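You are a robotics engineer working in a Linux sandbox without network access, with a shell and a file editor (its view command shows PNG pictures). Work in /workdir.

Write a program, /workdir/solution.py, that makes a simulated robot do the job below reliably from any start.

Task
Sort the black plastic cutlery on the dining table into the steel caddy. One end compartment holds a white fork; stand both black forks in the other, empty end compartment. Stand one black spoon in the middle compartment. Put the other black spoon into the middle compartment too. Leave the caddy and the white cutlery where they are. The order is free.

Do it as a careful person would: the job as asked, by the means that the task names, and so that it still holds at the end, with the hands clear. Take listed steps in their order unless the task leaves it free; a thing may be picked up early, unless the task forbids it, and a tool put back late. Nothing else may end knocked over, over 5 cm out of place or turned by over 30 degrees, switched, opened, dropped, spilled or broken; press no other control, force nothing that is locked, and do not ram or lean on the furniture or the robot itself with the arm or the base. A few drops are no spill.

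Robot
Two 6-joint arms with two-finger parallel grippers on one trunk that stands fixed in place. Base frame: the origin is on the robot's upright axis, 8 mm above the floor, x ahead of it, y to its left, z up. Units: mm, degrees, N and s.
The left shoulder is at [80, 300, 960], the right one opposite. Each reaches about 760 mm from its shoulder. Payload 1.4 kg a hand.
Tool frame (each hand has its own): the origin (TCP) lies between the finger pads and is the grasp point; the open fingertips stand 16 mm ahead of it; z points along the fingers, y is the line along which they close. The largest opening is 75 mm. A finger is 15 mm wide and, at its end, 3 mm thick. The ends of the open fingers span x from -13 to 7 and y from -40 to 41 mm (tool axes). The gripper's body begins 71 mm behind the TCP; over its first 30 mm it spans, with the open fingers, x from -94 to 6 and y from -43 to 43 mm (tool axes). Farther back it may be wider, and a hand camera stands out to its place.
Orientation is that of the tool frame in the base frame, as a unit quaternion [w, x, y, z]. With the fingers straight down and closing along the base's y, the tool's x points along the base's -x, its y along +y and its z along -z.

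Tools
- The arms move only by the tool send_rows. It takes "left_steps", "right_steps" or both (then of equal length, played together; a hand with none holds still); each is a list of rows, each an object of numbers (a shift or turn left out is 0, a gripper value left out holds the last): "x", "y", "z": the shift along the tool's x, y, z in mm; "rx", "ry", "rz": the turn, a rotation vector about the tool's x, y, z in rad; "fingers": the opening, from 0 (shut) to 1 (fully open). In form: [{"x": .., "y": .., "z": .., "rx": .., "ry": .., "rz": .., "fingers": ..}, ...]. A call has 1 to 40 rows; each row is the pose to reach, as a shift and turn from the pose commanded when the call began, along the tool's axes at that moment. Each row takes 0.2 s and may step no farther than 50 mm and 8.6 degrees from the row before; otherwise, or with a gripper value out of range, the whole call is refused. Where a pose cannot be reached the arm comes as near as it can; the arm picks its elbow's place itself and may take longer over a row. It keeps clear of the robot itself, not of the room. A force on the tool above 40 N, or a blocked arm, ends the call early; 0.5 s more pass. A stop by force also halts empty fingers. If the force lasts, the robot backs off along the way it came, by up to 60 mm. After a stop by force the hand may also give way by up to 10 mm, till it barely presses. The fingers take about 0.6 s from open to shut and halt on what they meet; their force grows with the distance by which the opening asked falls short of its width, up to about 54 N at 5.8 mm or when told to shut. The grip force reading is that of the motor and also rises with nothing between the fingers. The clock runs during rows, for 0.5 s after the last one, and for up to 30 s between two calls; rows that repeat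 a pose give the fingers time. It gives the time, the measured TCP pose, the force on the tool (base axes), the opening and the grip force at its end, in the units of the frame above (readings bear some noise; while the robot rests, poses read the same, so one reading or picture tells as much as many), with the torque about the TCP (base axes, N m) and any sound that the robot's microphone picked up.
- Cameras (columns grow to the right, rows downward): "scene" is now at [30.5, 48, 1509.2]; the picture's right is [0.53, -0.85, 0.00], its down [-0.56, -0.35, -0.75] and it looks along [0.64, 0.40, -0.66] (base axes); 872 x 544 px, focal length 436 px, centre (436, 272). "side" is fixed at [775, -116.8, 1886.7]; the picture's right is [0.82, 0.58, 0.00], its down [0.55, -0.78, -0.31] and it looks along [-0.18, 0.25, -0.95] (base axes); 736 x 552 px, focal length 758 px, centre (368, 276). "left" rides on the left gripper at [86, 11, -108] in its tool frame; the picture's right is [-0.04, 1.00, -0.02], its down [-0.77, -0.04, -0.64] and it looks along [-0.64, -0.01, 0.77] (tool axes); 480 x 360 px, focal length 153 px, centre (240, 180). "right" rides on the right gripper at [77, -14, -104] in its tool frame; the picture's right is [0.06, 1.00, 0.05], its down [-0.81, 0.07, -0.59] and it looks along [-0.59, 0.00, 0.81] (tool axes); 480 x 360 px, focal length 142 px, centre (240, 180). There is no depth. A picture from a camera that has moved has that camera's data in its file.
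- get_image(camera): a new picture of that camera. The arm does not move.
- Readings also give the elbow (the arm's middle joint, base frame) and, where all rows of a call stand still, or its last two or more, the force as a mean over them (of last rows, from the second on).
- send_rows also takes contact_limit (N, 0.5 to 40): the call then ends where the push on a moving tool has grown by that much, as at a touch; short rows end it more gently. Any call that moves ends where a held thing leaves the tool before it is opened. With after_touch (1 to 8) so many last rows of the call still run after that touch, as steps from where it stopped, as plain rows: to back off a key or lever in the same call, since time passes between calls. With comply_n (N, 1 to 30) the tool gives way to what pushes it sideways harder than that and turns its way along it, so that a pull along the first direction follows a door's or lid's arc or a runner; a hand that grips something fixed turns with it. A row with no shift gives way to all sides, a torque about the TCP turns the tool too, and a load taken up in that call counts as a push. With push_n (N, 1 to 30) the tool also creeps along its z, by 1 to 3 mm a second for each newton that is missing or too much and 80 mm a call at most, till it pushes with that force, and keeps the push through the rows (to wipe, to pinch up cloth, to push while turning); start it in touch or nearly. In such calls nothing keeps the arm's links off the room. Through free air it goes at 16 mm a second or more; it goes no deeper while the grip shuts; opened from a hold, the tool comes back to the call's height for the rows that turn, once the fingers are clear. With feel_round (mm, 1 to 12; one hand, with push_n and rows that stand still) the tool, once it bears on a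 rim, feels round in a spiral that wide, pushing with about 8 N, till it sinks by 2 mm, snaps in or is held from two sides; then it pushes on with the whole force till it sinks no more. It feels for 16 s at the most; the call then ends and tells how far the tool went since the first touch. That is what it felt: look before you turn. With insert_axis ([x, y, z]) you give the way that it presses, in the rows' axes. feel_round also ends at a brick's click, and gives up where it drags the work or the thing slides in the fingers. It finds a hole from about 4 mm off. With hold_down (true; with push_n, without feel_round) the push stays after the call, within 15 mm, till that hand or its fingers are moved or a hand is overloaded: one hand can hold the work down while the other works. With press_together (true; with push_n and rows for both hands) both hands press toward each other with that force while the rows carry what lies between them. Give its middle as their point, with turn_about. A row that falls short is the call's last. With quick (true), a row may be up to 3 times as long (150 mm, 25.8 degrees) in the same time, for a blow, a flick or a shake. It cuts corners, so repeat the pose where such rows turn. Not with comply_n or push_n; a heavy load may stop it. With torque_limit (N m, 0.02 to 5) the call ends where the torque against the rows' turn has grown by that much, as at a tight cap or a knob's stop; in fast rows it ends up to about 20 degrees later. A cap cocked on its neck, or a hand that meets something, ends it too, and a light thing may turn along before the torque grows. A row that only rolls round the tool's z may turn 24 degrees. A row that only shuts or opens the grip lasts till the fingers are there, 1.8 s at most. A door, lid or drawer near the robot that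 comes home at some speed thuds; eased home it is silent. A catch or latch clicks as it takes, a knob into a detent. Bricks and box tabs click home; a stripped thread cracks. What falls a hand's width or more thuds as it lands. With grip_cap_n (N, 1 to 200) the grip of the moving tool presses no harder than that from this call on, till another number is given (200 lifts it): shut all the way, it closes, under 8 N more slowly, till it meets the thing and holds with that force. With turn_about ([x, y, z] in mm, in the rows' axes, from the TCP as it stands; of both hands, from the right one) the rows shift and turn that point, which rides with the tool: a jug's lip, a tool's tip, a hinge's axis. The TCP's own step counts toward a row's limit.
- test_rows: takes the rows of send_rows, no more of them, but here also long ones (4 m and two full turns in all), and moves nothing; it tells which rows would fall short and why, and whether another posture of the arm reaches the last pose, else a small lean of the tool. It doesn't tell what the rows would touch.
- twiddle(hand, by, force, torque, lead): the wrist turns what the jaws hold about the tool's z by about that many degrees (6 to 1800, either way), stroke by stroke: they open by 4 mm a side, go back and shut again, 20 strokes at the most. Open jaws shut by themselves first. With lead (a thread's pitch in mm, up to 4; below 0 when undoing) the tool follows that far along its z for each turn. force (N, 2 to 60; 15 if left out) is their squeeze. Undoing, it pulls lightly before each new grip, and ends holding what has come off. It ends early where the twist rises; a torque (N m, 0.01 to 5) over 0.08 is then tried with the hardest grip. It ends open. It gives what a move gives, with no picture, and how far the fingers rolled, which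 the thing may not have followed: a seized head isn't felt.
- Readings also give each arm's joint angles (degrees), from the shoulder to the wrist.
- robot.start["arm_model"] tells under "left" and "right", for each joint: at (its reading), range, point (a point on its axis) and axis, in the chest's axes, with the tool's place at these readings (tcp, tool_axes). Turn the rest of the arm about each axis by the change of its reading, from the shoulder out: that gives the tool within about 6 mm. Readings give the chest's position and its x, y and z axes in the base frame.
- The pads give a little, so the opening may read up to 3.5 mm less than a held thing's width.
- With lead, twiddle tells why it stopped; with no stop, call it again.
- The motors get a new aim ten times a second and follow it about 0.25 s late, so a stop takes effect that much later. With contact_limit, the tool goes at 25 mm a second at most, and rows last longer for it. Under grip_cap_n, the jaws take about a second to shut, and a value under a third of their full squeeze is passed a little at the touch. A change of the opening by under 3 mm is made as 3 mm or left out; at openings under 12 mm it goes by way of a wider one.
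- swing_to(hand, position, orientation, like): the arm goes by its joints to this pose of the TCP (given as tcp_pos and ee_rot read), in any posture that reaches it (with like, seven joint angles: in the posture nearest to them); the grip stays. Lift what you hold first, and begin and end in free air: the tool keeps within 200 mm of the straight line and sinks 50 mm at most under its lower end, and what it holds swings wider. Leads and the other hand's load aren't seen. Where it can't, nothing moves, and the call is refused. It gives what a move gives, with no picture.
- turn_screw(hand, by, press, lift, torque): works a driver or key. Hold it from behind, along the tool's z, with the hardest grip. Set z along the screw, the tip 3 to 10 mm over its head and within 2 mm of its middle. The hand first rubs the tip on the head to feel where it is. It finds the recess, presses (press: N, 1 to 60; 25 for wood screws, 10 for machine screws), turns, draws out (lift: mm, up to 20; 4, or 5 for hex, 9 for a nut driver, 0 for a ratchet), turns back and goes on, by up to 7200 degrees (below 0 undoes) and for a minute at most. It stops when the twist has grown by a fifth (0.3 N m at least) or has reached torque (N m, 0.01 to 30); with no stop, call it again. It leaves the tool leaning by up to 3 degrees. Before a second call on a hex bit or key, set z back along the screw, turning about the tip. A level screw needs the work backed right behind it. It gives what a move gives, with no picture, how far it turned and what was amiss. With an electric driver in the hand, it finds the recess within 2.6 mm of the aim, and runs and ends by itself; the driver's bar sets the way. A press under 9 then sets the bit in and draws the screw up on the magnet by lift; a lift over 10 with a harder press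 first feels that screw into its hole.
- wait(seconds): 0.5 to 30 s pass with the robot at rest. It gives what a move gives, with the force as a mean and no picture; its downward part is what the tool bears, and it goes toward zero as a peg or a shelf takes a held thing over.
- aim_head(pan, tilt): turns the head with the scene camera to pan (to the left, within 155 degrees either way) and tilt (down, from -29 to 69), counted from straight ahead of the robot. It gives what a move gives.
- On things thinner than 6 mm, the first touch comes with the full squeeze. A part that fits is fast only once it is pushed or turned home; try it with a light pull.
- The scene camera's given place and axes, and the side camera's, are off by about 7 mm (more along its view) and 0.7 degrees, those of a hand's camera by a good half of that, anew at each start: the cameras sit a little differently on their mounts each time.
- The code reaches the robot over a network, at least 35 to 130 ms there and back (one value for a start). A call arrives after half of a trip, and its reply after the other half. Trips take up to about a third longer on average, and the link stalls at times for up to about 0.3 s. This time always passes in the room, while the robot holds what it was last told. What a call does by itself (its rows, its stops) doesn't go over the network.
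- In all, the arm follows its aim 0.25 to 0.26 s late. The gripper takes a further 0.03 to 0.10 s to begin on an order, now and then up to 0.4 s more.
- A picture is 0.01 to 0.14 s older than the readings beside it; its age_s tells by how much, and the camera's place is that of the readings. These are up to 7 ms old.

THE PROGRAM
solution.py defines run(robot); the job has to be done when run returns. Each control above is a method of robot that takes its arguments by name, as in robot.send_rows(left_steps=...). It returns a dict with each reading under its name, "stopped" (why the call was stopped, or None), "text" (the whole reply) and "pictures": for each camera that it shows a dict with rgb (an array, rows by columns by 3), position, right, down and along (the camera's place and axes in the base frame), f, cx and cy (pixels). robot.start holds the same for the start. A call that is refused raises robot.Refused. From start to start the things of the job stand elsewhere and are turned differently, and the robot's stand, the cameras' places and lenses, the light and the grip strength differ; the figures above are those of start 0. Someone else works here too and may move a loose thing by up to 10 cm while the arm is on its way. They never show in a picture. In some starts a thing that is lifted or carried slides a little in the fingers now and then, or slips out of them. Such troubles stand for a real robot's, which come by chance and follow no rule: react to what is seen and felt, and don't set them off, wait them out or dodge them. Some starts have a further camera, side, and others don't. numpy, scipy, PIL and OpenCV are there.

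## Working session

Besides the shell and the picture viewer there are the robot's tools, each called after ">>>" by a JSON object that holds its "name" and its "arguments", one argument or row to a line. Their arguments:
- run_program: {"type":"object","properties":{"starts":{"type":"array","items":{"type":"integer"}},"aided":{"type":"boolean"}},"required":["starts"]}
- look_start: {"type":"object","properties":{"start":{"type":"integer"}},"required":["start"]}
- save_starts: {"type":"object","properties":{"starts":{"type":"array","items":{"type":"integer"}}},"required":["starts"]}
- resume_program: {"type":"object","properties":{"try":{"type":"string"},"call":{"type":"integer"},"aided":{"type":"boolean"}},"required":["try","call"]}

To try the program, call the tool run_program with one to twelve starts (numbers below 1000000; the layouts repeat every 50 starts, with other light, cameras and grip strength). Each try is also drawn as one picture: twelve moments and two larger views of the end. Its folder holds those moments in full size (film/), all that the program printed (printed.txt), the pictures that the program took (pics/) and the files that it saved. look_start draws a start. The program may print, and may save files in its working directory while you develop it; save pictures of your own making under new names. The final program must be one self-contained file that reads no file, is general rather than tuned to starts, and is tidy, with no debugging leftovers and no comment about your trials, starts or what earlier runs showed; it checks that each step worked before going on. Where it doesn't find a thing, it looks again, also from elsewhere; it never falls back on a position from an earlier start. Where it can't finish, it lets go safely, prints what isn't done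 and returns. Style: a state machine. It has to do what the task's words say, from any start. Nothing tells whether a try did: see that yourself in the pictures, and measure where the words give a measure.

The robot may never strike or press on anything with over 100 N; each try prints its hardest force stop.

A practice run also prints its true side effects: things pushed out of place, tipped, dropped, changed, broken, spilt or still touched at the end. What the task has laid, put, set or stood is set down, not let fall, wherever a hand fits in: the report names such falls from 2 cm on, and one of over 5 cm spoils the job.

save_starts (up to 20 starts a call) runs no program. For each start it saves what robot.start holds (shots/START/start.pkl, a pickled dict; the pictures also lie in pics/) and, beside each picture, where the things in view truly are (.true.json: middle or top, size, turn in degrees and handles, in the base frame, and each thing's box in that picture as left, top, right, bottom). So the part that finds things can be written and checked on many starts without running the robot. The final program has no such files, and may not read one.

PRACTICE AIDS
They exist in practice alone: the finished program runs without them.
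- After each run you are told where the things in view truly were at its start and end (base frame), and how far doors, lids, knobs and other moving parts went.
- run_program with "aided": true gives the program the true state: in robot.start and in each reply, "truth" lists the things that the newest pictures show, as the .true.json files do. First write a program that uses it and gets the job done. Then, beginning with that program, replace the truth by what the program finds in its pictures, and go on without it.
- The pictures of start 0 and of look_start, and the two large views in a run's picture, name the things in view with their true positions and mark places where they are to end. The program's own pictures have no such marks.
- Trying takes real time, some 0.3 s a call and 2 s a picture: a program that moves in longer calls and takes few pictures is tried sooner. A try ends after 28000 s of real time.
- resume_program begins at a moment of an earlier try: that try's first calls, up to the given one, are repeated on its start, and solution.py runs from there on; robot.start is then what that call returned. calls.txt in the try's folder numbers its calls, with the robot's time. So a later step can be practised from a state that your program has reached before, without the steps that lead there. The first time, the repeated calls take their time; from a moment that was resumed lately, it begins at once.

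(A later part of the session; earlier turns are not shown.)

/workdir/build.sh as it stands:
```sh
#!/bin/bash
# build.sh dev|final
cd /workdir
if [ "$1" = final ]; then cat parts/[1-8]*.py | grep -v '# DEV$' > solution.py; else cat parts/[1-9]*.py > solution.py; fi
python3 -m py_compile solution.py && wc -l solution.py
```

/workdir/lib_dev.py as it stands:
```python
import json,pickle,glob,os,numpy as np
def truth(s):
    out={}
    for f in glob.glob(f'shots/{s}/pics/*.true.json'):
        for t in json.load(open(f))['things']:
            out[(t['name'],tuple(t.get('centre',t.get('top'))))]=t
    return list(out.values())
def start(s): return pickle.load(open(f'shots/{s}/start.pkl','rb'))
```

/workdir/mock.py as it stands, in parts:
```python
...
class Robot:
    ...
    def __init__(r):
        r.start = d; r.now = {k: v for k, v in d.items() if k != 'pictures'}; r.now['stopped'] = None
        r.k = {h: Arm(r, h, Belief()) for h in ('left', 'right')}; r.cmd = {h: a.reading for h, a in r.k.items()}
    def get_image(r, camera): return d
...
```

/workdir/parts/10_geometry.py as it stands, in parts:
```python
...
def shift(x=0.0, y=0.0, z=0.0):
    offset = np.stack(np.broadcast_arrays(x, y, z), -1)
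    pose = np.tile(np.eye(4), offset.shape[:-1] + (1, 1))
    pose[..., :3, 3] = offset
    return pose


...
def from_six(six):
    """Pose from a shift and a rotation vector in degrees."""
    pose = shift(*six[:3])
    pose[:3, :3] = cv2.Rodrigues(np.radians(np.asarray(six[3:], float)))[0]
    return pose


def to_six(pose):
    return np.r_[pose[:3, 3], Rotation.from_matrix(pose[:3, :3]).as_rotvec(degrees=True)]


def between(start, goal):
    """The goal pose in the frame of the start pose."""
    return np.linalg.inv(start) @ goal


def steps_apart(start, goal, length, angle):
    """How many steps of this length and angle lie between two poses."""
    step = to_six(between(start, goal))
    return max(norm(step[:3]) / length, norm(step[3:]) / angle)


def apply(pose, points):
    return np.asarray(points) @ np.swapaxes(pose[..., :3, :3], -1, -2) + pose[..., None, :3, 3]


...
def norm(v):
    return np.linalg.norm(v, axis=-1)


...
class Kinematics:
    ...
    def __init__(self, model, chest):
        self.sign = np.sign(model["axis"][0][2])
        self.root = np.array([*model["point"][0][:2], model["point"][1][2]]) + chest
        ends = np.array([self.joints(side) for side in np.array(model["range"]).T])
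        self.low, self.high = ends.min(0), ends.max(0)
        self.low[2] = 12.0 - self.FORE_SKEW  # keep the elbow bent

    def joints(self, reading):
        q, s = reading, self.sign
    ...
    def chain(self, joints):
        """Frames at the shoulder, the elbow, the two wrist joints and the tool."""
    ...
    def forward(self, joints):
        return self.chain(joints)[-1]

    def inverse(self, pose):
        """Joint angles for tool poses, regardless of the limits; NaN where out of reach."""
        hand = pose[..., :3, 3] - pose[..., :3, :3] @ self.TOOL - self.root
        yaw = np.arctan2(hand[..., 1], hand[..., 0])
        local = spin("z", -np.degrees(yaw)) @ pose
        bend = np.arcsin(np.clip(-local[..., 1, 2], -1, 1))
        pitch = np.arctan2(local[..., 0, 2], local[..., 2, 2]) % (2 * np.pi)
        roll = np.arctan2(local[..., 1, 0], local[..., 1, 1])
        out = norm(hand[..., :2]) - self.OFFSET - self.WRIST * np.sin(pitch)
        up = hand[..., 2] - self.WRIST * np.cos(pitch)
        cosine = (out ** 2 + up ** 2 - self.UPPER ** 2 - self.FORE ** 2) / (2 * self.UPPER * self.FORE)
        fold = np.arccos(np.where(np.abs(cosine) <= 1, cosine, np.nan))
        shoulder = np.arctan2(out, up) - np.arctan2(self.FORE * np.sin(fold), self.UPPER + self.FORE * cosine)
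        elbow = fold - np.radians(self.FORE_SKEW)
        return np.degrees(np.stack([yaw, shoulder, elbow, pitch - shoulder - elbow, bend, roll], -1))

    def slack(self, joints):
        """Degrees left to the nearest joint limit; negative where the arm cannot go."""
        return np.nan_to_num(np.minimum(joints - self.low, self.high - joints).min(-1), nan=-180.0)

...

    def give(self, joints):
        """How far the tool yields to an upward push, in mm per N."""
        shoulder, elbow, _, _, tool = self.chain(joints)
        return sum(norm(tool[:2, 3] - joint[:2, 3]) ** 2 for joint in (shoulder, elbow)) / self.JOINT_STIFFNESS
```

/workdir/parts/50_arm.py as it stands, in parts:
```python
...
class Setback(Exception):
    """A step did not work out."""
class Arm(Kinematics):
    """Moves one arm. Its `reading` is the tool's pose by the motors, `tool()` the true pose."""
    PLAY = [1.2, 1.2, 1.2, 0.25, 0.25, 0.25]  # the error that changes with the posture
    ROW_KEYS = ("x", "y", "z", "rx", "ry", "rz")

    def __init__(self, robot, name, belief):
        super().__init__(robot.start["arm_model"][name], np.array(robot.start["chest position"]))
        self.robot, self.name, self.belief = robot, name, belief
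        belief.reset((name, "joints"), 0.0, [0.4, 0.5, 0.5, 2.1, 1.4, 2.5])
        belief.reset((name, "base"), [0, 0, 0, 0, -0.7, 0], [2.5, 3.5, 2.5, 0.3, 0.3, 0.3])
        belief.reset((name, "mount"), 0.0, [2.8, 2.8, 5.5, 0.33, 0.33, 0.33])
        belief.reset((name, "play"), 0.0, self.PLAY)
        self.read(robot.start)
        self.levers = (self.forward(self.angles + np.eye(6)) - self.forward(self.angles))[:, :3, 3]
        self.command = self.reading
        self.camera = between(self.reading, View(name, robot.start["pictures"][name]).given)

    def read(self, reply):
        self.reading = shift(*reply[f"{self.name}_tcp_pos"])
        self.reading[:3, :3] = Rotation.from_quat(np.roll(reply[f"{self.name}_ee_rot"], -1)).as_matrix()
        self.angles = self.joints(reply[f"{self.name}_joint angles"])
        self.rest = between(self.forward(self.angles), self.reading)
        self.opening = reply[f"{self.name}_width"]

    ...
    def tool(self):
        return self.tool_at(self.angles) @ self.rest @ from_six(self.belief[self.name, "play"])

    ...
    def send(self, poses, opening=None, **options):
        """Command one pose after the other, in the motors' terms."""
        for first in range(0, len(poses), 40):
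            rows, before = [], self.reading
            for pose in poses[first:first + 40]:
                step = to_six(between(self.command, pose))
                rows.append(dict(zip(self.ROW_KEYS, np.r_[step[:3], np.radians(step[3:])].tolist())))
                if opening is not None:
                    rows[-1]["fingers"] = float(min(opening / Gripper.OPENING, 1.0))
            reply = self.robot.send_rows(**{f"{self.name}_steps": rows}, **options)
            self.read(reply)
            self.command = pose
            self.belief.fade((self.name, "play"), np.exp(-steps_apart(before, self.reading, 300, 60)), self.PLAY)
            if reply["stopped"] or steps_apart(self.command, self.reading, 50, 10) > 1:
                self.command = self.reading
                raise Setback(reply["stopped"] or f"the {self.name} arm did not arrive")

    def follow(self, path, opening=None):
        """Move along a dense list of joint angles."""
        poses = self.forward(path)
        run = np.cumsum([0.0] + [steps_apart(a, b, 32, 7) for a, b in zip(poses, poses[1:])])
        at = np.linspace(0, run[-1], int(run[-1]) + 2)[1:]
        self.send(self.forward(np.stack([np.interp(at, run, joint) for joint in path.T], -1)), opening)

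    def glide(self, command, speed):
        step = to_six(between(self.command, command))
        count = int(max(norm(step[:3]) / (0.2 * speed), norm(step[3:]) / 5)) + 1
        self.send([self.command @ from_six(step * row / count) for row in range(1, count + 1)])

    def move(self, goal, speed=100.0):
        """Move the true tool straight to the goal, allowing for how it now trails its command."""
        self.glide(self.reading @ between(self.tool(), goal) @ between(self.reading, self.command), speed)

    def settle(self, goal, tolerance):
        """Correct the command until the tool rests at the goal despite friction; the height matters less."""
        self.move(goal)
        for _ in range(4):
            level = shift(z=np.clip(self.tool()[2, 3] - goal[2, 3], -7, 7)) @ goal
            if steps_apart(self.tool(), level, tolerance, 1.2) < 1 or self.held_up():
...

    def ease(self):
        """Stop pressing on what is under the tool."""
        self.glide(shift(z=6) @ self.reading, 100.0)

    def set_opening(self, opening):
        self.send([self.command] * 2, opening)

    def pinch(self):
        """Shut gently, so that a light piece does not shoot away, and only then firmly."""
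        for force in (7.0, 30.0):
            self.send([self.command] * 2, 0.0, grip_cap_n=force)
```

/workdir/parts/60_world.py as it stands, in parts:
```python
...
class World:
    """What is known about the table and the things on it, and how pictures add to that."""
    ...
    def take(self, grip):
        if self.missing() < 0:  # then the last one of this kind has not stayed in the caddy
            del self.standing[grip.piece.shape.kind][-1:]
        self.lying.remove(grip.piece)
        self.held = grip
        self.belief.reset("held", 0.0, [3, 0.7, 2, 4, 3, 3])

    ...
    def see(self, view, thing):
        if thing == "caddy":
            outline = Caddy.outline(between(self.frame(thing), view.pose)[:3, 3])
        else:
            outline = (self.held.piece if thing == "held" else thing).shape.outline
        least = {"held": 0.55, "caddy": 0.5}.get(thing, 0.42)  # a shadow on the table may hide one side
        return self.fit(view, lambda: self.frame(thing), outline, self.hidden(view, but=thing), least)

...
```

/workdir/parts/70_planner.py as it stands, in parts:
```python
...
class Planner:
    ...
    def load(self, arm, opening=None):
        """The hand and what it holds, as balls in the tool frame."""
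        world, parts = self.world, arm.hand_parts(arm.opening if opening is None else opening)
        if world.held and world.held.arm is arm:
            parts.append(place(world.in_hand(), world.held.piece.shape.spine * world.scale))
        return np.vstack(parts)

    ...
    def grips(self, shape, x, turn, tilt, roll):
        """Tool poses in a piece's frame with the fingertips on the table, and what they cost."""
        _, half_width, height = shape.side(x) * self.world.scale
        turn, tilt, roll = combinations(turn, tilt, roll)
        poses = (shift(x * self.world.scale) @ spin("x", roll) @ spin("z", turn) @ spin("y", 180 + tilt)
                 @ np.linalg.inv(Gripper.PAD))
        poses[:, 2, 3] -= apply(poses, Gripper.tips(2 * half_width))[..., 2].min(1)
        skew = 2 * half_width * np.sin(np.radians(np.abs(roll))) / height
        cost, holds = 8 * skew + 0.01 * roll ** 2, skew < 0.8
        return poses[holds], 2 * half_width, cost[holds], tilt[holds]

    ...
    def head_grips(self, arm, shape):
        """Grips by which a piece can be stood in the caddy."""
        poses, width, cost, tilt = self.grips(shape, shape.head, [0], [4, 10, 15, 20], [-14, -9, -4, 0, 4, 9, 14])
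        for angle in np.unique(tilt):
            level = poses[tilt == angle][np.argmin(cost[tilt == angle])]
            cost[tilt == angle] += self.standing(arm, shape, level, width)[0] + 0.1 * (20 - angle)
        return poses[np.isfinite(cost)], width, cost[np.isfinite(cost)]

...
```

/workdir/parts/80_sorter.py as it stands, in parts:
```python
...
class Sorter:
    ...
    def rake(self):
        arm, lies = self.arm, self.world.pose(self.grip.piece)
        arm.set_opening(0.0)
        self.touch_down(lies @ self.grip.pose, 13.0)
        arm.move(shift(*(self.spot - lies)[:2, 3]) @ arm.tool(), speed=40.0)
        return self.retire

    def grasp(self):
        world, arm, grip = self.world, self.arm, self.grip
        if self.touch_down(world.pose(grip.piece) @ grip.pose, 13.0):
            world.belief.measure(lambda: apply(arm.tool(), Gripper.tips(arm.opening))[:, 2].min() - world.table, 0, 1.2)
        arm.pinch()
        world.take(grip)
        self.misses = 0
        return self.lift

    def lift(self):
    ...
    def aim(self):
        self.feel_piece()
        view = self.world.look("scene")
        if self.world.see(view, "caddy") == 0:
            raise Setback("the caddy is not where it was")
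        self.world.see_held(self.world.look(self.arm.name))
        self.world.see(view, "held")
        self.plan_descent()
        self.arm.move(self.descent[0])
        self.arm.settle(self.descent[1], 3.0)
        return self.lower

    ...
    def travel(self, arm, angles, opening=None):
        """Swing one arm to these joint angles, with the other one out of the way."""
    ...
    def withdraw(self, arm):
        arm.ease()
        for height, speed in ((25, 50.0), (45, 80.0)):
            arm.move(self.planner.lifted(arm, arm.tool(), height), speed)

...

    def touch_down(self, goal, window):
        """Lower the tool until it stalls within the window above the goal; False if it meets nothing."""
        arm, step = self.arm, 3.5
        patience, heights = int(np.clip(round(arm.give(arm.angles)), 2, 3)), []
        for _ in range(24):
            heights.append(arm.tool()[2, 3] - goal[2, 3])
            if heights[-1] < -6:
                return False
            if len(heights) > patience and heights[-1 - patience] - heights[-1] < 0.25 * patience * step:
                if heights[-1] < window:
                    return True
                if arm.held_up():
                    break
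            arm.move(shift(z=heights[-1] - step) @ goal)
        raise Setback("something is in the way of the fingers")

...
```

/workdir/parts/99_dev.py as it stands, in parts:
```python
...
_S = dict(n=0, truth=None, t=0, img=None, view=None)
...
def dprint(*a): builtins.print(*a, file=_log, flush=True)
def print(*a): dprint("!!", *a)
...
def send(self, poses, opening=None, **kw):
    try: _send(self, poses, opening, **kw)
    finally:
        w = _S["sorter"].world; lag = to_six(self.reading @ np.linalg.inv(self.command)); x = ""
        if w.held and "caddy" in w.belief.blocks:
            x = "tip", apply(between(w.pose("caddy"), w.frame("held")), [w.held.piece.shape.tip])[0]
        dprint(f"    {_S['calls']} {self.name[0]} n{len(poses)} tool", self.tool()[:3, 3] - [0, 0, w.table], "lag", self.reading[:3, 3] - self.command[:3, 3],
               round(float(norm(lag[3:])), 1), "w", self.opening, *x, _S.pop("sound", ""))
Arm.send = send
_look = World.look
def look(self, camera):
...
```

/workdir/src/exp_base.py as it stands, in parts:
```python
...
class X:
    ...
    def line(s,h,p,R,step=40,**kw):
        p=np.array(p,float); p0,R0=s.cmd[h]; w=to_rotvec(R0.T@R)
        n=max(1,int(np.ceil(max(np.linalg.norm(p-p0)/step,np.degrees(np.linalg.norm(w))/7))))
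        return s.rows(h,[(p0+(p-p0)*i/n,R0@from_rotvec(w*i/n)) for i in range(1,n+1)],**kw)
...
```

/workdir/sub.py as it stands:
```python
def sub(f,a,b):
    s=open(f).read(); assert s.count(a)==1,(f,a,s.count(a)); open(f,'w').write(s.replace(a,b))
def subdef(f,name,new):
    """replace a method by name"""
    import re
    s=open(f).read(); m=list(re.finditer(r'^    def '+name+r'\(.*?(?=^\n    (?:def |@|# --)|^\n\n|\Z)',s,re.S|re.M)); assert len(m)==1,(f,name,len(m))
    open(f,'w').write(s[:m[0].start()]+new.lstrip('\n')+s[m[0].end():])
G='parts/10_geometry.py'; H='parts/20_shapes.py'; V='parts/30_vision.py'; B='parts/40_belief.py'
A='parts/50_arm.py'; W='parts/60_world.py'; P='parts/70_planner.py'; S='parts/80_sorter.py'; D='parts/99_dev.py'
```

```bash
cd /workdir && python3 - <<'E'
from sub import *
sub(G,'''regardless of the limits; NaN where out of reach."""''','''regardless of the limits; the arm is straight where it falls short."""''')
sub(G,'''        fold = np.arccos(np.where(np.abs(cosine) <= 1, cosine, np.nan))
        shoulder = np.arctan2(out, up) - np.arctan2(self.FORE * np.sin(fold), self.UPPER + self.FORE * cosine)''','''        fold = np.arccos(np.clip(cosine, -1, 1))
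        shoulder = np.arctan2(out, up) - np.arctan2(self.FORE * np.sin(fold), self.UPPER + self.FORE * np.cos(fold))''')
sub(G,'np.nan_to_num(np.minimum(joints - self.low, self.high - joints).min(-1), nan=-180.0)','np.minimum(joints - self.low, self.high - joints).min(-1)')
sub(G,'''        self.low[2] = 12.0 - self.FORE_SKEW  # keep the elbow bent
''','''        self.low[2] = 12.0 - self.FORE_SKEW  # keep the elbow bent
        self.low[0], self.high[0] = sorted(np.sign(self.root[1]) * np.array([-71, 140]))  # and clear of the trunk
''')
sub(G,'''    def give(self, joints):''','''    def dead_band(self, joints):
        """How far friction, which grows with the load, lets each joint trail its command."""
        shoulder, elbow, _, hand, _ = self.chain(joints)
        reach, forearm = (norm(hand[:2, 3] - joint[:2, 3]) for joint in (shoulder, elbow))
        return np.array([0.2, 0.1 + 0.0015 * reach, 0.28 + 0.0005 * forearm, 0.18, 0.27, 0.25])

    def give(self, joints):''')
sub(G,'''def apply(pose, points):''','''def line(start, goal, length, angle):
    """Poses that lead straight to the goal, in steps of at most this length and angle."""
    step, count = to_six(between(start, goal)), int(steps_apart(start, goal, length, angle)) + 1
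    return [start @ from_six(step * k / count) for k in range(1, count + 1)]


def apply(pose, points):''')
s=open(A).read()
s=s.replace(s[s.index('    def glide('):s.index('    def move(')],'').replace(s[s.index('    def ease('):s.index('    def set_opening(')],'')
open(A,'w').write(s)
subdef(A,'move','''
    def move(self, goal, speed=100.0):
        """Move the true tool straight to the goal; the command leads each joint by what friction takes."""
        wanted = self.inverse(self.forward(self.angles) @ between(self.tool(), goal))
        lead = self.dead_band(wanted) * np.clip((wanted - self.angles) / 0.2, -1, 1) + self.trim
        start, end = self.forward([self.angles + lead, wanted + lead])
        self.send(line(self.command, start, 35, 6) + line(start, end, self.ROW_TIME * speed, 5))
        self.trim += 0.4 * np.clip(wanted - self.angles, -1, 1)
''')
sub(A,'''    ROW_KEYS = ("x", "y", "z", "rx", "ry", "rz")''','''    ROW_KEYS, ROW_TIME = ("x", "y", "z", "rx", "ry", "rz"), 0.2''')
sub(A,'''        self.command = self.reading
        self.camera''','''        self.command, self.trim = self.reading, np.zeros(6)
        self.camera''')
sub(A,'''        poses = self.forward(path)
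''','''        poses, self.trim = self.forward(path), np.zeros(6)
''')
sub(A,'''            if reply["stopped"] or steps_apart(self.command, self.reading, 50, 10) > 1:
                self.command = self.reading
''','''            failed = reply["stopped"] or steps_apart(pose, self.reading, 50, 10) > 1
            self.command = self.reading if failed or "out of reach" in reply["text"] else pose
            if failed:
''')
sub(A,'''            self.command = pose
''','')
sub(P,'8 * skew + 0.01 * roll ** 2','8 * skew + 0.02 * roll ** 2')
sub(P,'[-14, -9, -4, 0, 4, 9, 14]','[-8, -4, 0, 4, 8]')
sub(S,'''        arm.pinch()
        world.take(grip)
        self.misses = 0
''','''        world.take(grip)
        self.misses = 0
        arm.pinch()
''')
sub(S,'''        arm.ease()
''','')
sub(S,'shift(*(self.spot - lies)[:2, 3]) @ arm.tool()','shift(*(self.spot - lies)[:2, 3], -3) @ arm.tool()')
subdef(S,'touch_down','''
    def touch_down(self, goal, window):
        """Lower the tool until it stalls within the window above the goal; False if it meets nothing."""
        arm = self.arm
        wanted = height = arm.tool()[2, 3] - goal[2, 3]
        while height - wanted < 4 + arm.give(arm.angles):
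            if height < -9:
                return False
            wanted = min(wanted - 3.5, height - 2.5)
            arm.move(shift(z=wanted) @ goal)
            height = arm.tool()[2, 3] - goal[2, 3]
        if height > window:
            raise Setback("something is in the way of the fingers")
        return True
''')
sub(S,'''            self.world.see(view, "caddy")
            yield view
''','''            self.world.see(view, "caddy")
            yield view
        self.travel(arm, self.PARK)
''')
sub('mock.py',"r.now['stopped'] = None\n        r.k","r.now['stopped'] = None; r.now.setdefault('text','')\n        r.k")
sub(D,'''_look = World.look''','''_move = Arm.move
def move(self, goal, speed=100.0):
    _S["goal"] = goal; _move(self, goal, speed)
Arm.move = move
_look = World.look''')
sub(D,'''        dprint(f"    {_S['calls']} {self.name[0]} n{len(poses)} tool",''','''        if "goal" in _S: g = _S.pop("goal"); x = *x, "off", self.tool()[:3, 3] - g[:3, 3], round(steps_apart(self.tool(), g, 1e9, 1), 1)
        dprint(f"    {_S['calls']} {self.name[0]} n{len(poses)} tool",''')
E
python3 - <<'E'
import pickle
d=pickle.load(open('/workdir/runs/028_start28/fit/093_left.pkl','rb')); print(d['read']['text'][:600])
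E
bash build.sh dev; (python3 mock.py 29 0 | tail -3 &) ; python3 mock.py 15 0.01 | tail -3; sleep 5
```

```text
time_s: 161.3
left_tcp_pos: [265.8, -116.1, 824.7]
left_ee_rot: [-0.026, 0.869, 0.478, 0.126]
left_ft_force: [-1.0, 4.9, 0.3]
left_ft_torque: [0.01, 0.05, 0.0]
left_width: 41.4
left_grip_force: 0.0
left_joint angles: [72.5, 65.0, 0.0, 44.0, 76.8, 103.6, -49.1]
left_elbow: [137.9, 53.0, 1071.0]
left hand out of reach, approached as far as the arm can: row 19 (row 19: the arm would meet the robot's body; short by 5.0 mm and 1.0 degrees)
right_tcp_pos: [343.9, -299.4, 1527.7]
right_ee_rot: [0.905, 0.003, 0.426, 0.002]
right_ft_force: [0.7, 2.1, 1.1]
right_ft_torque: [0.0, 0.06, 0.01]
right_width:
1606 solution.py
15 calls 212 seen 4 left 0 held False
```

```bash
cd /workdir && ls && wc -l parts/*.py && (timeout 500 python3 mock.py 29 0 2>&1 | tail -20)
```

```text
__pycache__
build.sh
dev.py
lg.sh
lib_dev.py
mock.py
mont.py
old
parts
pics
preset.py
runs
shots
sm.sh
solution.py
src
start0
sub.py
tmp
  191 parts/10_geometry.py
  141 parts/20_shapes.py
  192 parts/30_vision.py
  110 parts/40_belief.py
  114 parts/50_arm.py
  227 parts/60_world.py
  225 parts/70_planner.py
  301 parts/80_sorter.py
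  105 parts/99_dev.py
 1606 total
29 calls 196 seen 3 left 2 held False
```

```bash
cd /workdir && cat parts/10_geometry.py parts/20_shapes.py
```

```text
"""Sort the black forks and spoons into the steel caddy, handles down.

The head camera finds the caddy and the cutlery. Their outlines are then fitted in every
picture, which refines one estimate of the table, the things and the errors of the arms and
cameras. Each piece is pinched by the sides of its head, turned upright and lowered to the floor
of its compartment. A piece that cannot be taken that way is first laid down in a better place.
The states are the methods of Sorter. Units are mm, degrees and N; poses are 4 x 4 matrices.
"""
import itertools
from dataclasses import dataclass

import cv2
import numpy as np
from scipy import ndimage
from scipy.spatial.transform import Rotation


# ---------------------------------------------------------------- geometry

def shift(x=0.0, y=0.0, z=0.0):
    offset = np.stack(np.broadcast_arrays(x, y, z), -1)
    pose = np.tile(np.eye(4), offset.shape[:-1] + (1, 1))
    pose[..., :3, 3] = offset
    return pose


def spin(axis, degrees):
    angle = np.radians(degrees)
    i, j = {"x": (1, 2), "y": (2, 0), "z": (0, 1)}[axis]
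    pose = np.tile(np.eye(4), np.shape(angle) + (1, 1))
    pose[..., i, i] = pose[..., j, j] = np.cos(angle)
    pose[..., j, i] = np.sin(angle)
    pose[..., i, j] = -np.sin(angle)
    return pose


def enlarge(scale):
    return np.diag([scale, scale, scale, 1.0])


def from_six(six):
    """Pose from a shift and a rotation vector in degrees."""
    pose = shift(*six[:3])
    pose[:3, :3] = cv2.Rodrigues(np.radians(np.asarray(six[3:], float)))[0]
    return pose


def to_six(pose):
    return np.r_[pose[:3, 3], Rotation.from_matrix(pose[:3, :3]).as_rotvec(degrees=True)]


def between(start, goal):
    """The goal pose in the frame of the start pose."""
    return np.linalg.inv(start) @ goal


def steps_apart(start, goal, length, angle):
    """How many steps of this length and angle lie between two poses."""
    step = to_six(between(start, goal))
    return max(norm(step[:3]) / length, norm(step[3:]) / angle)


def line(start, goal, length, angle):
    """Poses that lead straight to the goal, in steps of at most this length and angle."""
    step, count = to_six(between(start, goal)), int(steps_apart(start, goal, length, angle)) + 1
    return [start @ from_six(step * k / count) for k in range(1, count + 1)]


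def apply(pose, points):
    return np.asarray(points) @ np.swapaxes(pose[..., :3, :3], -1, -2) + pose[..., None, :3, 3]


def place(pose, balls):
    """Like apply, for rows of x, y, z and radius."""
    points = apply(pose, balls[..., :3])
    return np.concatenate([points, np.broadcast_to(balls[..., 3:], points.shape[:-1] + (1,))], -1)


def norm(v):
    return np.linalg.norm(v, axis=-1)


def unit(v):
    return v / np.maximum(norm(v), 1e-9)[..., None]


def wrap(degrees):
    return (degrees + 180.0) % 360.0 - 180.0


def bearing(v):
    return np.degrees(np.arctan2(v[1], v[0]))


def combinations(*values):
    """One array per argument, which together list all combinations."""
    return np.array(list(itertools.product(*values)), float).T


def resample(corners, step):
    """Evenly spaced rows along a polyline; the first three columns set the distance."""
    corners = np.asarray(corners, float)
    run = np.r_[0, np.cumsum(norm(np.diff(corners[:, :3], axis=0)))]
    at = np.linspace(0, run[-1], int(np.ceil(run[-1] / step)) + 1)
    return np.stack([np.interp(at, run, column) for column in corners.T], -1)


def box_distance(points, low, high):
    outside = np.maximum(np.asarray(low) - points, points - np.asarray(high))
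    return norm(np.maximum(outside, 0)) + np.minimum(outside.max(-1), 0)


def segment_distance(points, a, b):
    share = np.clip((points - a) @ (b - a) / ((b - a) @ (b - a)), 0, 1)
    return norm(points - a - share[..., None] * (b - a))


def prism_distance(sideways, above):
    """Distance to an upright prism, from the distances to its outline and to its top."""
    return box_distance(np.stack([sideways, above], -1), -np.inf, 0.0)


class Kinematics:
    """One arm: yaw, three parallel pitch joints, a side bend and a roll."""
    OFFSET, UPPER, FORE, FORE_SKEW, WRIST = 20.0, 264.0, 252.2, -13.77, 74.0
    TOOL = np.array([44.0, 0.0, 166.3])
    JOINT_STIFFNESS = 80000.0  # N mm / rad, at the shoulder and the elbow

    def __init__(self, model, chest):
        self.sign = np.sign(model["axis"][0][2])
        self.root = np.array([*model["point"][0][:2], model["point"][1][2]]) + chest
        ends = np.array([self.joints(side) for side in np.array(model["range"]).T])
        self.low, self.high = ends.min(0), ends.max(0)
        self.low[2] = 12.0 - self.FORE_SKEW  # keep the elbow bent
        self.low[0], self.high[0] = sorted(np.sign(self.root[1]) * np.array([-71, 140]))  # and clear of the trunk

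    def joints(self, reading):
        q, s = reading, self.sign
        return np.array([s * q[0], q[1], q[3], q[4], s * (q[5] - 90.0), s * q[6]])

    def chain(self, joints):
        """Frames at the shoulder, the elbow, the two wrist joints and the tool."""
        q = np.moveaxis(np.asarray(joints, float), -1, 0)
        shoulder = shift(*self.root) @ spin("z", q[0]) @ shift(x=self.OFFSET)
        elbow = shoulder @ spin("y", q[1]) @ shift(z=self.UPPER)
        wrist = elbow @ spin("y", q[2] + self.FORE_SKEW) @ shift(z=self.FORE)
        hand = wrist @ spin("y", q[3] - self.FORE_SKEW) @ shift(z=self.WRIST)
        return shoulder, elbow, wrist, hand, hand @ spin("x", q[4]) @ spin("z", q[5]) @ shift(*self.TOOL)

    def forward(self, joints):
        return self.chain(joints)[-1]

    def inverse(self, pose):
        """Joint angles for tool poses, regardless of the limits; the arm is straight where it falls short."""
        hand = pose[..., :3, 3] - pose[..., :3, :3] @ self.TOOL - self.root
        yaw = np.arctan2(hand[..., 1], hand[..., 0])
        local = spin("z", -np.degrees(yaw)) @ pose
        bend = np.arcsin(np.clip(-local[..., 1, 2], -1, 1))
        pitch = np.arctan2(local[..., 0, 2], local[..., 2, 2]) % (2 * np.pi)
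        roll = np.arctan2(local[..., 1, 0], local[..., 1, 1])
        out = norm(hand[..., :2]) - self.OFFSET - self.WRIST * np.sin(pitch)
        up = hand[..., 2] - self.WRIST * np.cos(pitch)
        cosine = (out ** 2 + up ** 2 - self.UPPER ** 2 - self.FORE ** 2) / (2 * self.UPPER * self.FORE)
        fold = np.arccos(np.clip(cosine, -1, 1))
        shoulder = np.arctan2(out, up) - np.arctan2(self.FORE * np.sin(fold), self.UPPER + self.FORE * np.cos(fold))
        elbow = fold - np.radians(self.FORE_SKEW)
        return np.degrees(np.stack([yaw, shoulder, elbow, pitch - shoulder - elbow, bend, roll], -1))

    def slack(self, joints):
        """Degrees left to the nearest joint limit; negative where the arm cannot go."""
        return np.minimum(joints - self.low, self.high - joints).min(-1)

    @staticmethod
    def sag(joints):
        """How far the joints yield to the arm's own weight, unseen by the motors."""
        q = np.radians(np.moveaxis(joints, -1, 0))
        pitch, none = q[1] + q[2] + q[3], np.zeros_like(q[0])
        return np.stack([none, 0.56 * np.sin(q[1]), none, 1.2 * np.sin(pitch), np.cos(pitch) * np.sin(q[4]), none], -1)

    def dead_band(self, joints):
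        """How far friction, which grows with the load, lets each joint trail its command."""
        shoulder, elbow, _, hand, _ = self.chain(joints)
        reach, forearm = (norm(hand[:2, 3] - joint[:2, 3]) for joint in (shoulder, elbow))
        return np.array([0.2, 0.1 + 0.0015 * reach, 0.28 + 0.0005 * forearm, 0.18, 0.27, 0.25])

    def give(self, joints):
        """How far the tool yields to an upward push, in mm per N."""
        shoulder, elbow, _, _, tool = self.chain(joints)
        return sum(norm(tool[:2, 3] - joint[:2, 3]) ** 2 for joint in (shoulder, elbow)) / self.JOINT_STIFFNESS


# ---------------------------------------------------------------- shapes, at scale 1
# A "part" is a convex body given by balls, as rows of x, y, z and radius.

@dataclass
class Outline:
    """Points on the border of a dark thing, with directions along it and out of it."""
    points: np.ndarray
    along: np.ndarray
    out: np.ndarray
    black: np.ndarray  # the lightest tone that the thing is known to have there, as a share of white

    @classmethod
    def of_ring(cls, points, black=0.0):
        along = unit(np.roll(points, -1, 0) - np.roll(points, 1, 0))
        return cls(points, along, np.cross(along, [0, 0, 1]), np.full(len(points), black))

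    def __getitem__(self, keep):
        return Outline(*(rows[keep] for rows in vars(self).values()))

    def __add__(self, other):
        return Outline(*(np.concatenate(pair) for pair in zip(vars(self).values(), vars(other).values())))


class Cutlery:
    """The shape of a piece as it lies: x runs from the handle to the head, z up from the table."""
    MID_HEIGHT = 6.0

    def __init__(self, kind, head, solid_to, x, half_width, height):
        self.kind, self.head, self.solid_to = kind, head, solid_to
        self.profile = np.array([x, half_width, height], float)
        self.end, self.tip = x[-1], np.array([x[0], 0, height[0] + 1.7])
        side = self.side(np.r_[x[:2], np.arange(x[2], self.end, 4.0)])
        ring = Outline.of_ring(np.vstack([side * [1, -1, 1], side[::-1]]))
        self.outline = ring[ring.points[:, 0] < solid_to + 18]
        x, radius, z = self.side(np.linspace(-self.end + 4, self.end - 6, 14)).T
        self.spine = np.c_[x, 0 * x, z, radius]

    def face_down(self, top, slope):
        x, half_width, height = self.profile
        return Cutlery(self.kind, self.head, self.solid_to, x, half_width, top + slope * x - height)

    def side(self, x):
        """Rows of x, half width and height."""
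        return np.stack([np.interp(x, self.profile[0], row) for row in self.profile], -1)

    def silhouette(self, points, eye):
        """How much the piece covers these points at its mid height, seen from the eye; tines cover about half."""
        above = self.side(points[..., 0])[..., 2:] - self.MID_HEIGHT
        x, y, _ = np.moveaxis(points + (eye - points) * above / eye[2], -1, 0)
        inside = (np.abs(y) < self.side(x)[..., 1]) & (np.abs(x) < self.end)
        return inside * np.where(x > self.solid_to, np.interp(x, [self.solid_to, self.end + 1], [0.65, 0.3]), 1.0)


FORK = Cutlery("fork", head=48.5, solid_to=47.0,
               x=[-80.5, -78.5, -74, -68, -46, -22, -2, 12, 18, 21.5, 25.5, 29.5, 33.5, 38, 46, 62, 80.5],
               half_width=[2.5, 5, 6.1, 6.5, 6, 5, 4.1, 4.1, 4.5, 5.4, 7.7, 9.5, 10.7, 11.7, 12.1, 11.3, 9.7],
               height=[1.3, 1.3, 1.5, 2, 4.3, 7.7, 10.2, 10.2, 9, 7.8, 6.2, 4.4, 2.8, 1.8, 1.8, 5.5, 11])
SPOON = Cutlery("spoon", head=51.0, solid_to=76.7,
                x=[-76.7, -75, -71, -64, -51, -31, -11, 5, 17, 21, 25, 29, 33, 41, 49, 57, 65, 73, 76.7],
                half_width=[2.5, 4.4, 5.9, 6.4, 6.3, 5.4, 4.4, 3.7, 3.9, 4.5, 6.2, 9.8, 13, 15.9, 16.9, 15.8,
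                            13.1, 7.9, 2],
                height=[1.3, 1.3, 1.5, 2, 3.5, 6.8, 9.6, 10.6, 10.3, 10.3, 10.3, 10.5, 11, 11.5, 11.5, 11.5,
                        11.5, 11.5, 11.5])
FACE_UP = FORK, SPOON
FACE_DOWN = FORK.face_down(11.0, 0.09), SPOON.face_down(12.0, 0.005)
SHAPES = FACE_UP + FACE_DOWN


class Caddy:
    """Its frame lies on the table under its middle, with x toward the white fork's end."""
    HALF, CORNER, HEIGHT, BAND = np.array([90.2, 43.9]), 20.6, 122.0, 4.5
    FLOOR, WALL, DIVIDER, CELL, HALF_CELL = 9.5, 5.0, 101.0, 57.5, 26.5
    MIDDLE = {"spoon": 0.0, "fork": -CELL}

    @classmethod
    def sideways(cls, points):
        """Distance from the outer wall, seen from above."""
        core = cls.HALF - cls.CORNER
        return box_distance(points[..., :2], -core, core) - cls.CORNER

    @classmethod
    def room(cls, points, middle):
        """How far points lie inside the walls of the compartment around this x."""
        return np.minimum(np.where(points[..., 2] < cls.HEIGHT, -cls.sideways(points) - cls.WALL, np.inf),
                          np.where(points[..., 2] < cls.DIVIDER, cls.HALF_CELL - abs(points[..., 0] - middle), np.inf))

    @classmethod
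    def ring(cls, z):
        angle = np.radians(np.arange(1, 362, 4))
        way = np.c_[np.cos(angle), np.sin(angle)]
        flat = np.sign(way) * (cls.HALF - cls.CORNER) + cls.CORNER * way
        return resample(np.c_[flat, np.full(len(flat), z)], 8.0)[:-1]

    @classmethod
    def part(cls):
        return np.pad(np.vstack([cls.ring(0.0), cls.ring(cls.HEIGHT)]), ((0, 0), (0, 1)))

    @classmethod
    def outline(cls, eye):
        """The borders of the black rim and foot, as seen from a point in the caddy's frame."""
        top, band = (Outline.of_ring(cls.ring(z), black=0.19) for z in (cls.HEIGHT, cls.HEIGHT - cls.BAND))
        foot = Outline.of_ring(cls.ring(0.0))
        facing = np.sum(foot.out * unit(eye - foot.points), -1)
        return top[facing <= 0] + band[facing > 0] + foot[facing > 0.15]


class Gripper:
    """The hand in its tool frame."""
    OPENING = 75.0
    PAD = shift(-2.0, 0.0, 8.0)
    FINGER = resample([(7, -70, 26), (7, -45, 22), (7, -10, 7), (7, 16, 3), (-5, 16, 3), (-16, 4, 5),
                       (-36, -25, 14), (-60, -40, 20), (-94, -54, 26), (-94, -70, 26), (7, -70, 26)], 11.0)
    BODY = np.vstack([resample([(6, -43, z, 3), (6, 43, z, 3), (-94, 43, z, 3), (-94, -43, z, 3), (6, -43, z, 3)], 31.0)
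                      for z in (-71, -101)])
    WRIST = resample([(-44, 0, -110, 32), (-44, 0, -166, 40)], 30.0)

    @classmethod
    def tips(cls, opening):
        return np.array([(x, y, 16.0) for x in (7, -5) for y in (-opening / 2 - 3, opening / 2 + 3)])

    @classmethod
    def parts(cls, opening):
        x, z, thickness = cls.FINGER.T
        fingers = [np.vstack([np.c_[x, side * (opening / 2 + share * thickness), z, 0 * x] for share in (0, 1)])
                   for side in (1, -1)]
        return [*fingers, cls.BODY, cls.WRIST]

    @classmethod
    def outline(cls, opening):
        """The fingers' ends as the hand's own camera sees them."""
        edges = []
        for mirror in np.array([(1, 1, 1), (1, -1, 1)]):
            for corners, step, out in (([(7, 2.9, 14), (7, 7.2, -10), (7, 19.6, -40)], 5.0, (0, 1, 0)),
                                       ([(-7.1, 0, 12), (-14.3, 0, 4), (-33, 0, -25)], 6.0, (0, -1, 0)),
                                       ([(7, 1, 16), (7, 2, 16)], 0.5, (0, 0, 1))):
                points = (resample(corners, step) + [0, opening / 2, 0]) * mirror
                along = unit(np.gradient(points, axis=0))
                edges.append(Outline(points, along, 0 * points + out * mirror, np.zeros(len(points))))
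        return sum(edges[1:], edges[0])
```

```bash
cd /workdir && cat parts/50_arm.py
```

```text
# ---------------------------------------------------------------- arms

class Setback(Exception):
    """A step did not work out."""


class Arm(Kinematics):
    """Moves one arm. Its `reading` is the tool's pose by the motors, `tool()` the true pose."""
    PLAY = [1.2, 1.2, 1.2, 0.25, 0.25, 0.25]  # the error that changes with the posture
    ROW_KEYS, ROW_TIME = ("x", "y", "z", "rx", "ry", "rz"), 0.2

    def __init__(self, robot, name, belief):
        super().__init__(robot.start["arm_model"][name], np.array(robot.start["chest position"]))
        self.robot, self.name, self.belief = robot, name, belief
        belief.reset((name, "joints"), 0.0, [0.4, 0.5, 0.5, 2.1, 1.4, 2.5])
        belief.reset((name, "base"), [0, 0, 0, 0, -0.7, 0], [2.5, 3.5, 2.5, 0.3, 0.3, 0.3])
        belief.reset((name, "mount"), 0.0, [2.8, 2.8, 5.5, 0.33, 0.33, 0.33])
        belief.reset((name, "play"), 0.0, self.PLAY)
        self.read(robot.start)
        self.levers = (self.forward(self.angles + np.eye(6)) - self.forward(self.angles))[:, :3, 3]
        self.command, self.trim = self.reading, np.zeros(6)
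        self.camera = between(self.reading, View(name, robot.start["pictures"][name]).given)

    def read(self, reply):
        self.reading = shift(*reply[f"{self.name}_tcp_pos"])
        self.reading[:3, :3] = Rotation.from_quat(np.roll(reply[f"{self.name}_ee_rot"], -1)).as_matrix()
        self.angles = self.joints(reply[f"{self.name}_joint angles"])
        self.rest = between(self.forward(self.angles), self.reading)
        self.opening = reply[f"{self.name}_width"]

    def base(self):
        """The error of the arm's mounting; in the home posture it makes up for the joints' errors."""
        root = self.root - self.belief[self.name, "joints"] @ self.levers
        return shift(*root) @ from_six(self.belief[self.name, "base"]) @ shift(*-self.root)

    def joint_errors(self, angles):
        return self.belief[self.name, "joints"] + self.sag(angles)

    def tool_at(self, angles):
        return self.base() @ self.forward(angles + self.joint_errors(angles))

    def angles_for(self, poses):
        angles = self.inverse(between(self.base(), poses))
        return angles - self.joint_errors(angles)

    def tool(self):
        return self.tool_at(self.angles) @ self.rest @ from_six(self.belief[self.name, "play"])

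    def hand_parts(self, opening):
        """The gripper with its camera, in the tool frame."""
        x, y, z = self.camera[:3, 3]
        bracket = resample([(-15, 0, -120, 14), (x, y, z, 22)], 25.0)
        return [*Gripper.parts(opening), np.vstack([bracket, (x, y - 9, z, 22), (x, y + 9, z, 22)])]

    def parts(self):
        """The whole arm as it stands, with the hand's camera last."""
        joints = [np.r_[frame[:3, 3], radius] for frame, radius in zip(self.chain(self.angles), (60, 65, 50, 45))]
        links = [np.array(pair) for pair in zip(joints, joints[1:])]
        return links + [place(self.tool(), part) for part in self.hand_parts(self.opening)]

    def send(self, poses, opening=None, **options):
        """Command one pose after the other, in the motors' terms."""
        for first in range(0, len(poses), 40):
            rows, before = [], self.reading
            for pose in poses[first:first + 40]:
                step = to_six(between(self.command, pose))
                rows.append(dict(zip(self.ROW_KEYS, np.r_[step[:3], np.radians(step[3:])].tolist())))
                if opening is not None:
                    rows[-1]["fingers"] = float(min(opening / Gripper.OPENING, 1.0))
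            reply = self.robot.send_rows(**{f"{self.name}_steps": rows}, **options)
            self.read(reply)
            self.belief.fade((self.name, "play"), np.exp(-steps_apart(before, self.reading, 300, 60)), self.PLAY)
            failed = reply["stopped"] or steps_apart(pose, self.reading, 50, 10) > 1
            self.command = self.reading if failed or "out of reach" in reply["text"] else pose
            if failed:
                raise Setback(reply["stopped"] or f"the {self.name} arm did not arrive")

    def follow(self, path, opening=None):
        """Move along a dense list of joint angles."""
        poses, self.trim = self.forward(path), np.zeros(6)
        run = np.cumsum([0.0] + [steps_apart(a, b, 32, 7) for a, b in zip(poses, poses[1:])])
        at = np.linspace(0, run[-1], int(run[-1]) + 2)[1:]
        self.send(self.forward(np.stack([np.interp(at, run, joint) for joint in path.T], -1)), opening)

    def move(self, goal, speed=100.0):
        """Move the true tool straight to the goal; the command leads each joint by what friction takes."""
        wanted = self.inverse(self.forward(self.angles) @ between(self.tool(), goal))
        lead = self.dead_band(wanted) * np.clip((wanted - self.angles) / 0.2, -1, 1) + self.trim
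        start, end = self.forward([self.angles + lead, wanted + lead])
        self.send(line(self.command, start, 35, 6) + line(start, end, self.ROW_TIME * speed, 5))
        self.trim += 0.4 * np.clip(wanted - self.angles, -1, 1)

    def settle(self, goal, tolerance):
        """Correct the command until the tool rests at the goal despite friction; the height matters less."""
        self.move(goal)
        for _ in range(4):
            level = shift(z=np.clip(self.tool()[2, 3] - goal[2, 3], -7, 7)) @ goal
            if steps_apart(self.tool(), level, tolerance, 1.2) < 1 or self.held_up():
                break
            self.move(level)

    def held_up(self):
        """Whether the tool stays farther above its command than friction accounts for."""
        return self.reading[2, 3] - self.command[2, 3] > 8 + 3 * self.give(self.angles)

    def set_opening(self, opening):
        self.send([self.command] * 2, opening)

    def pinch(self):
        """Shut gently, so that a light piece does not shoot away, and only then firmly."""
        for force in (7.0, 30.0):
            self.send([self.command] * 2, 0.0, grip_cap_n=force)
```

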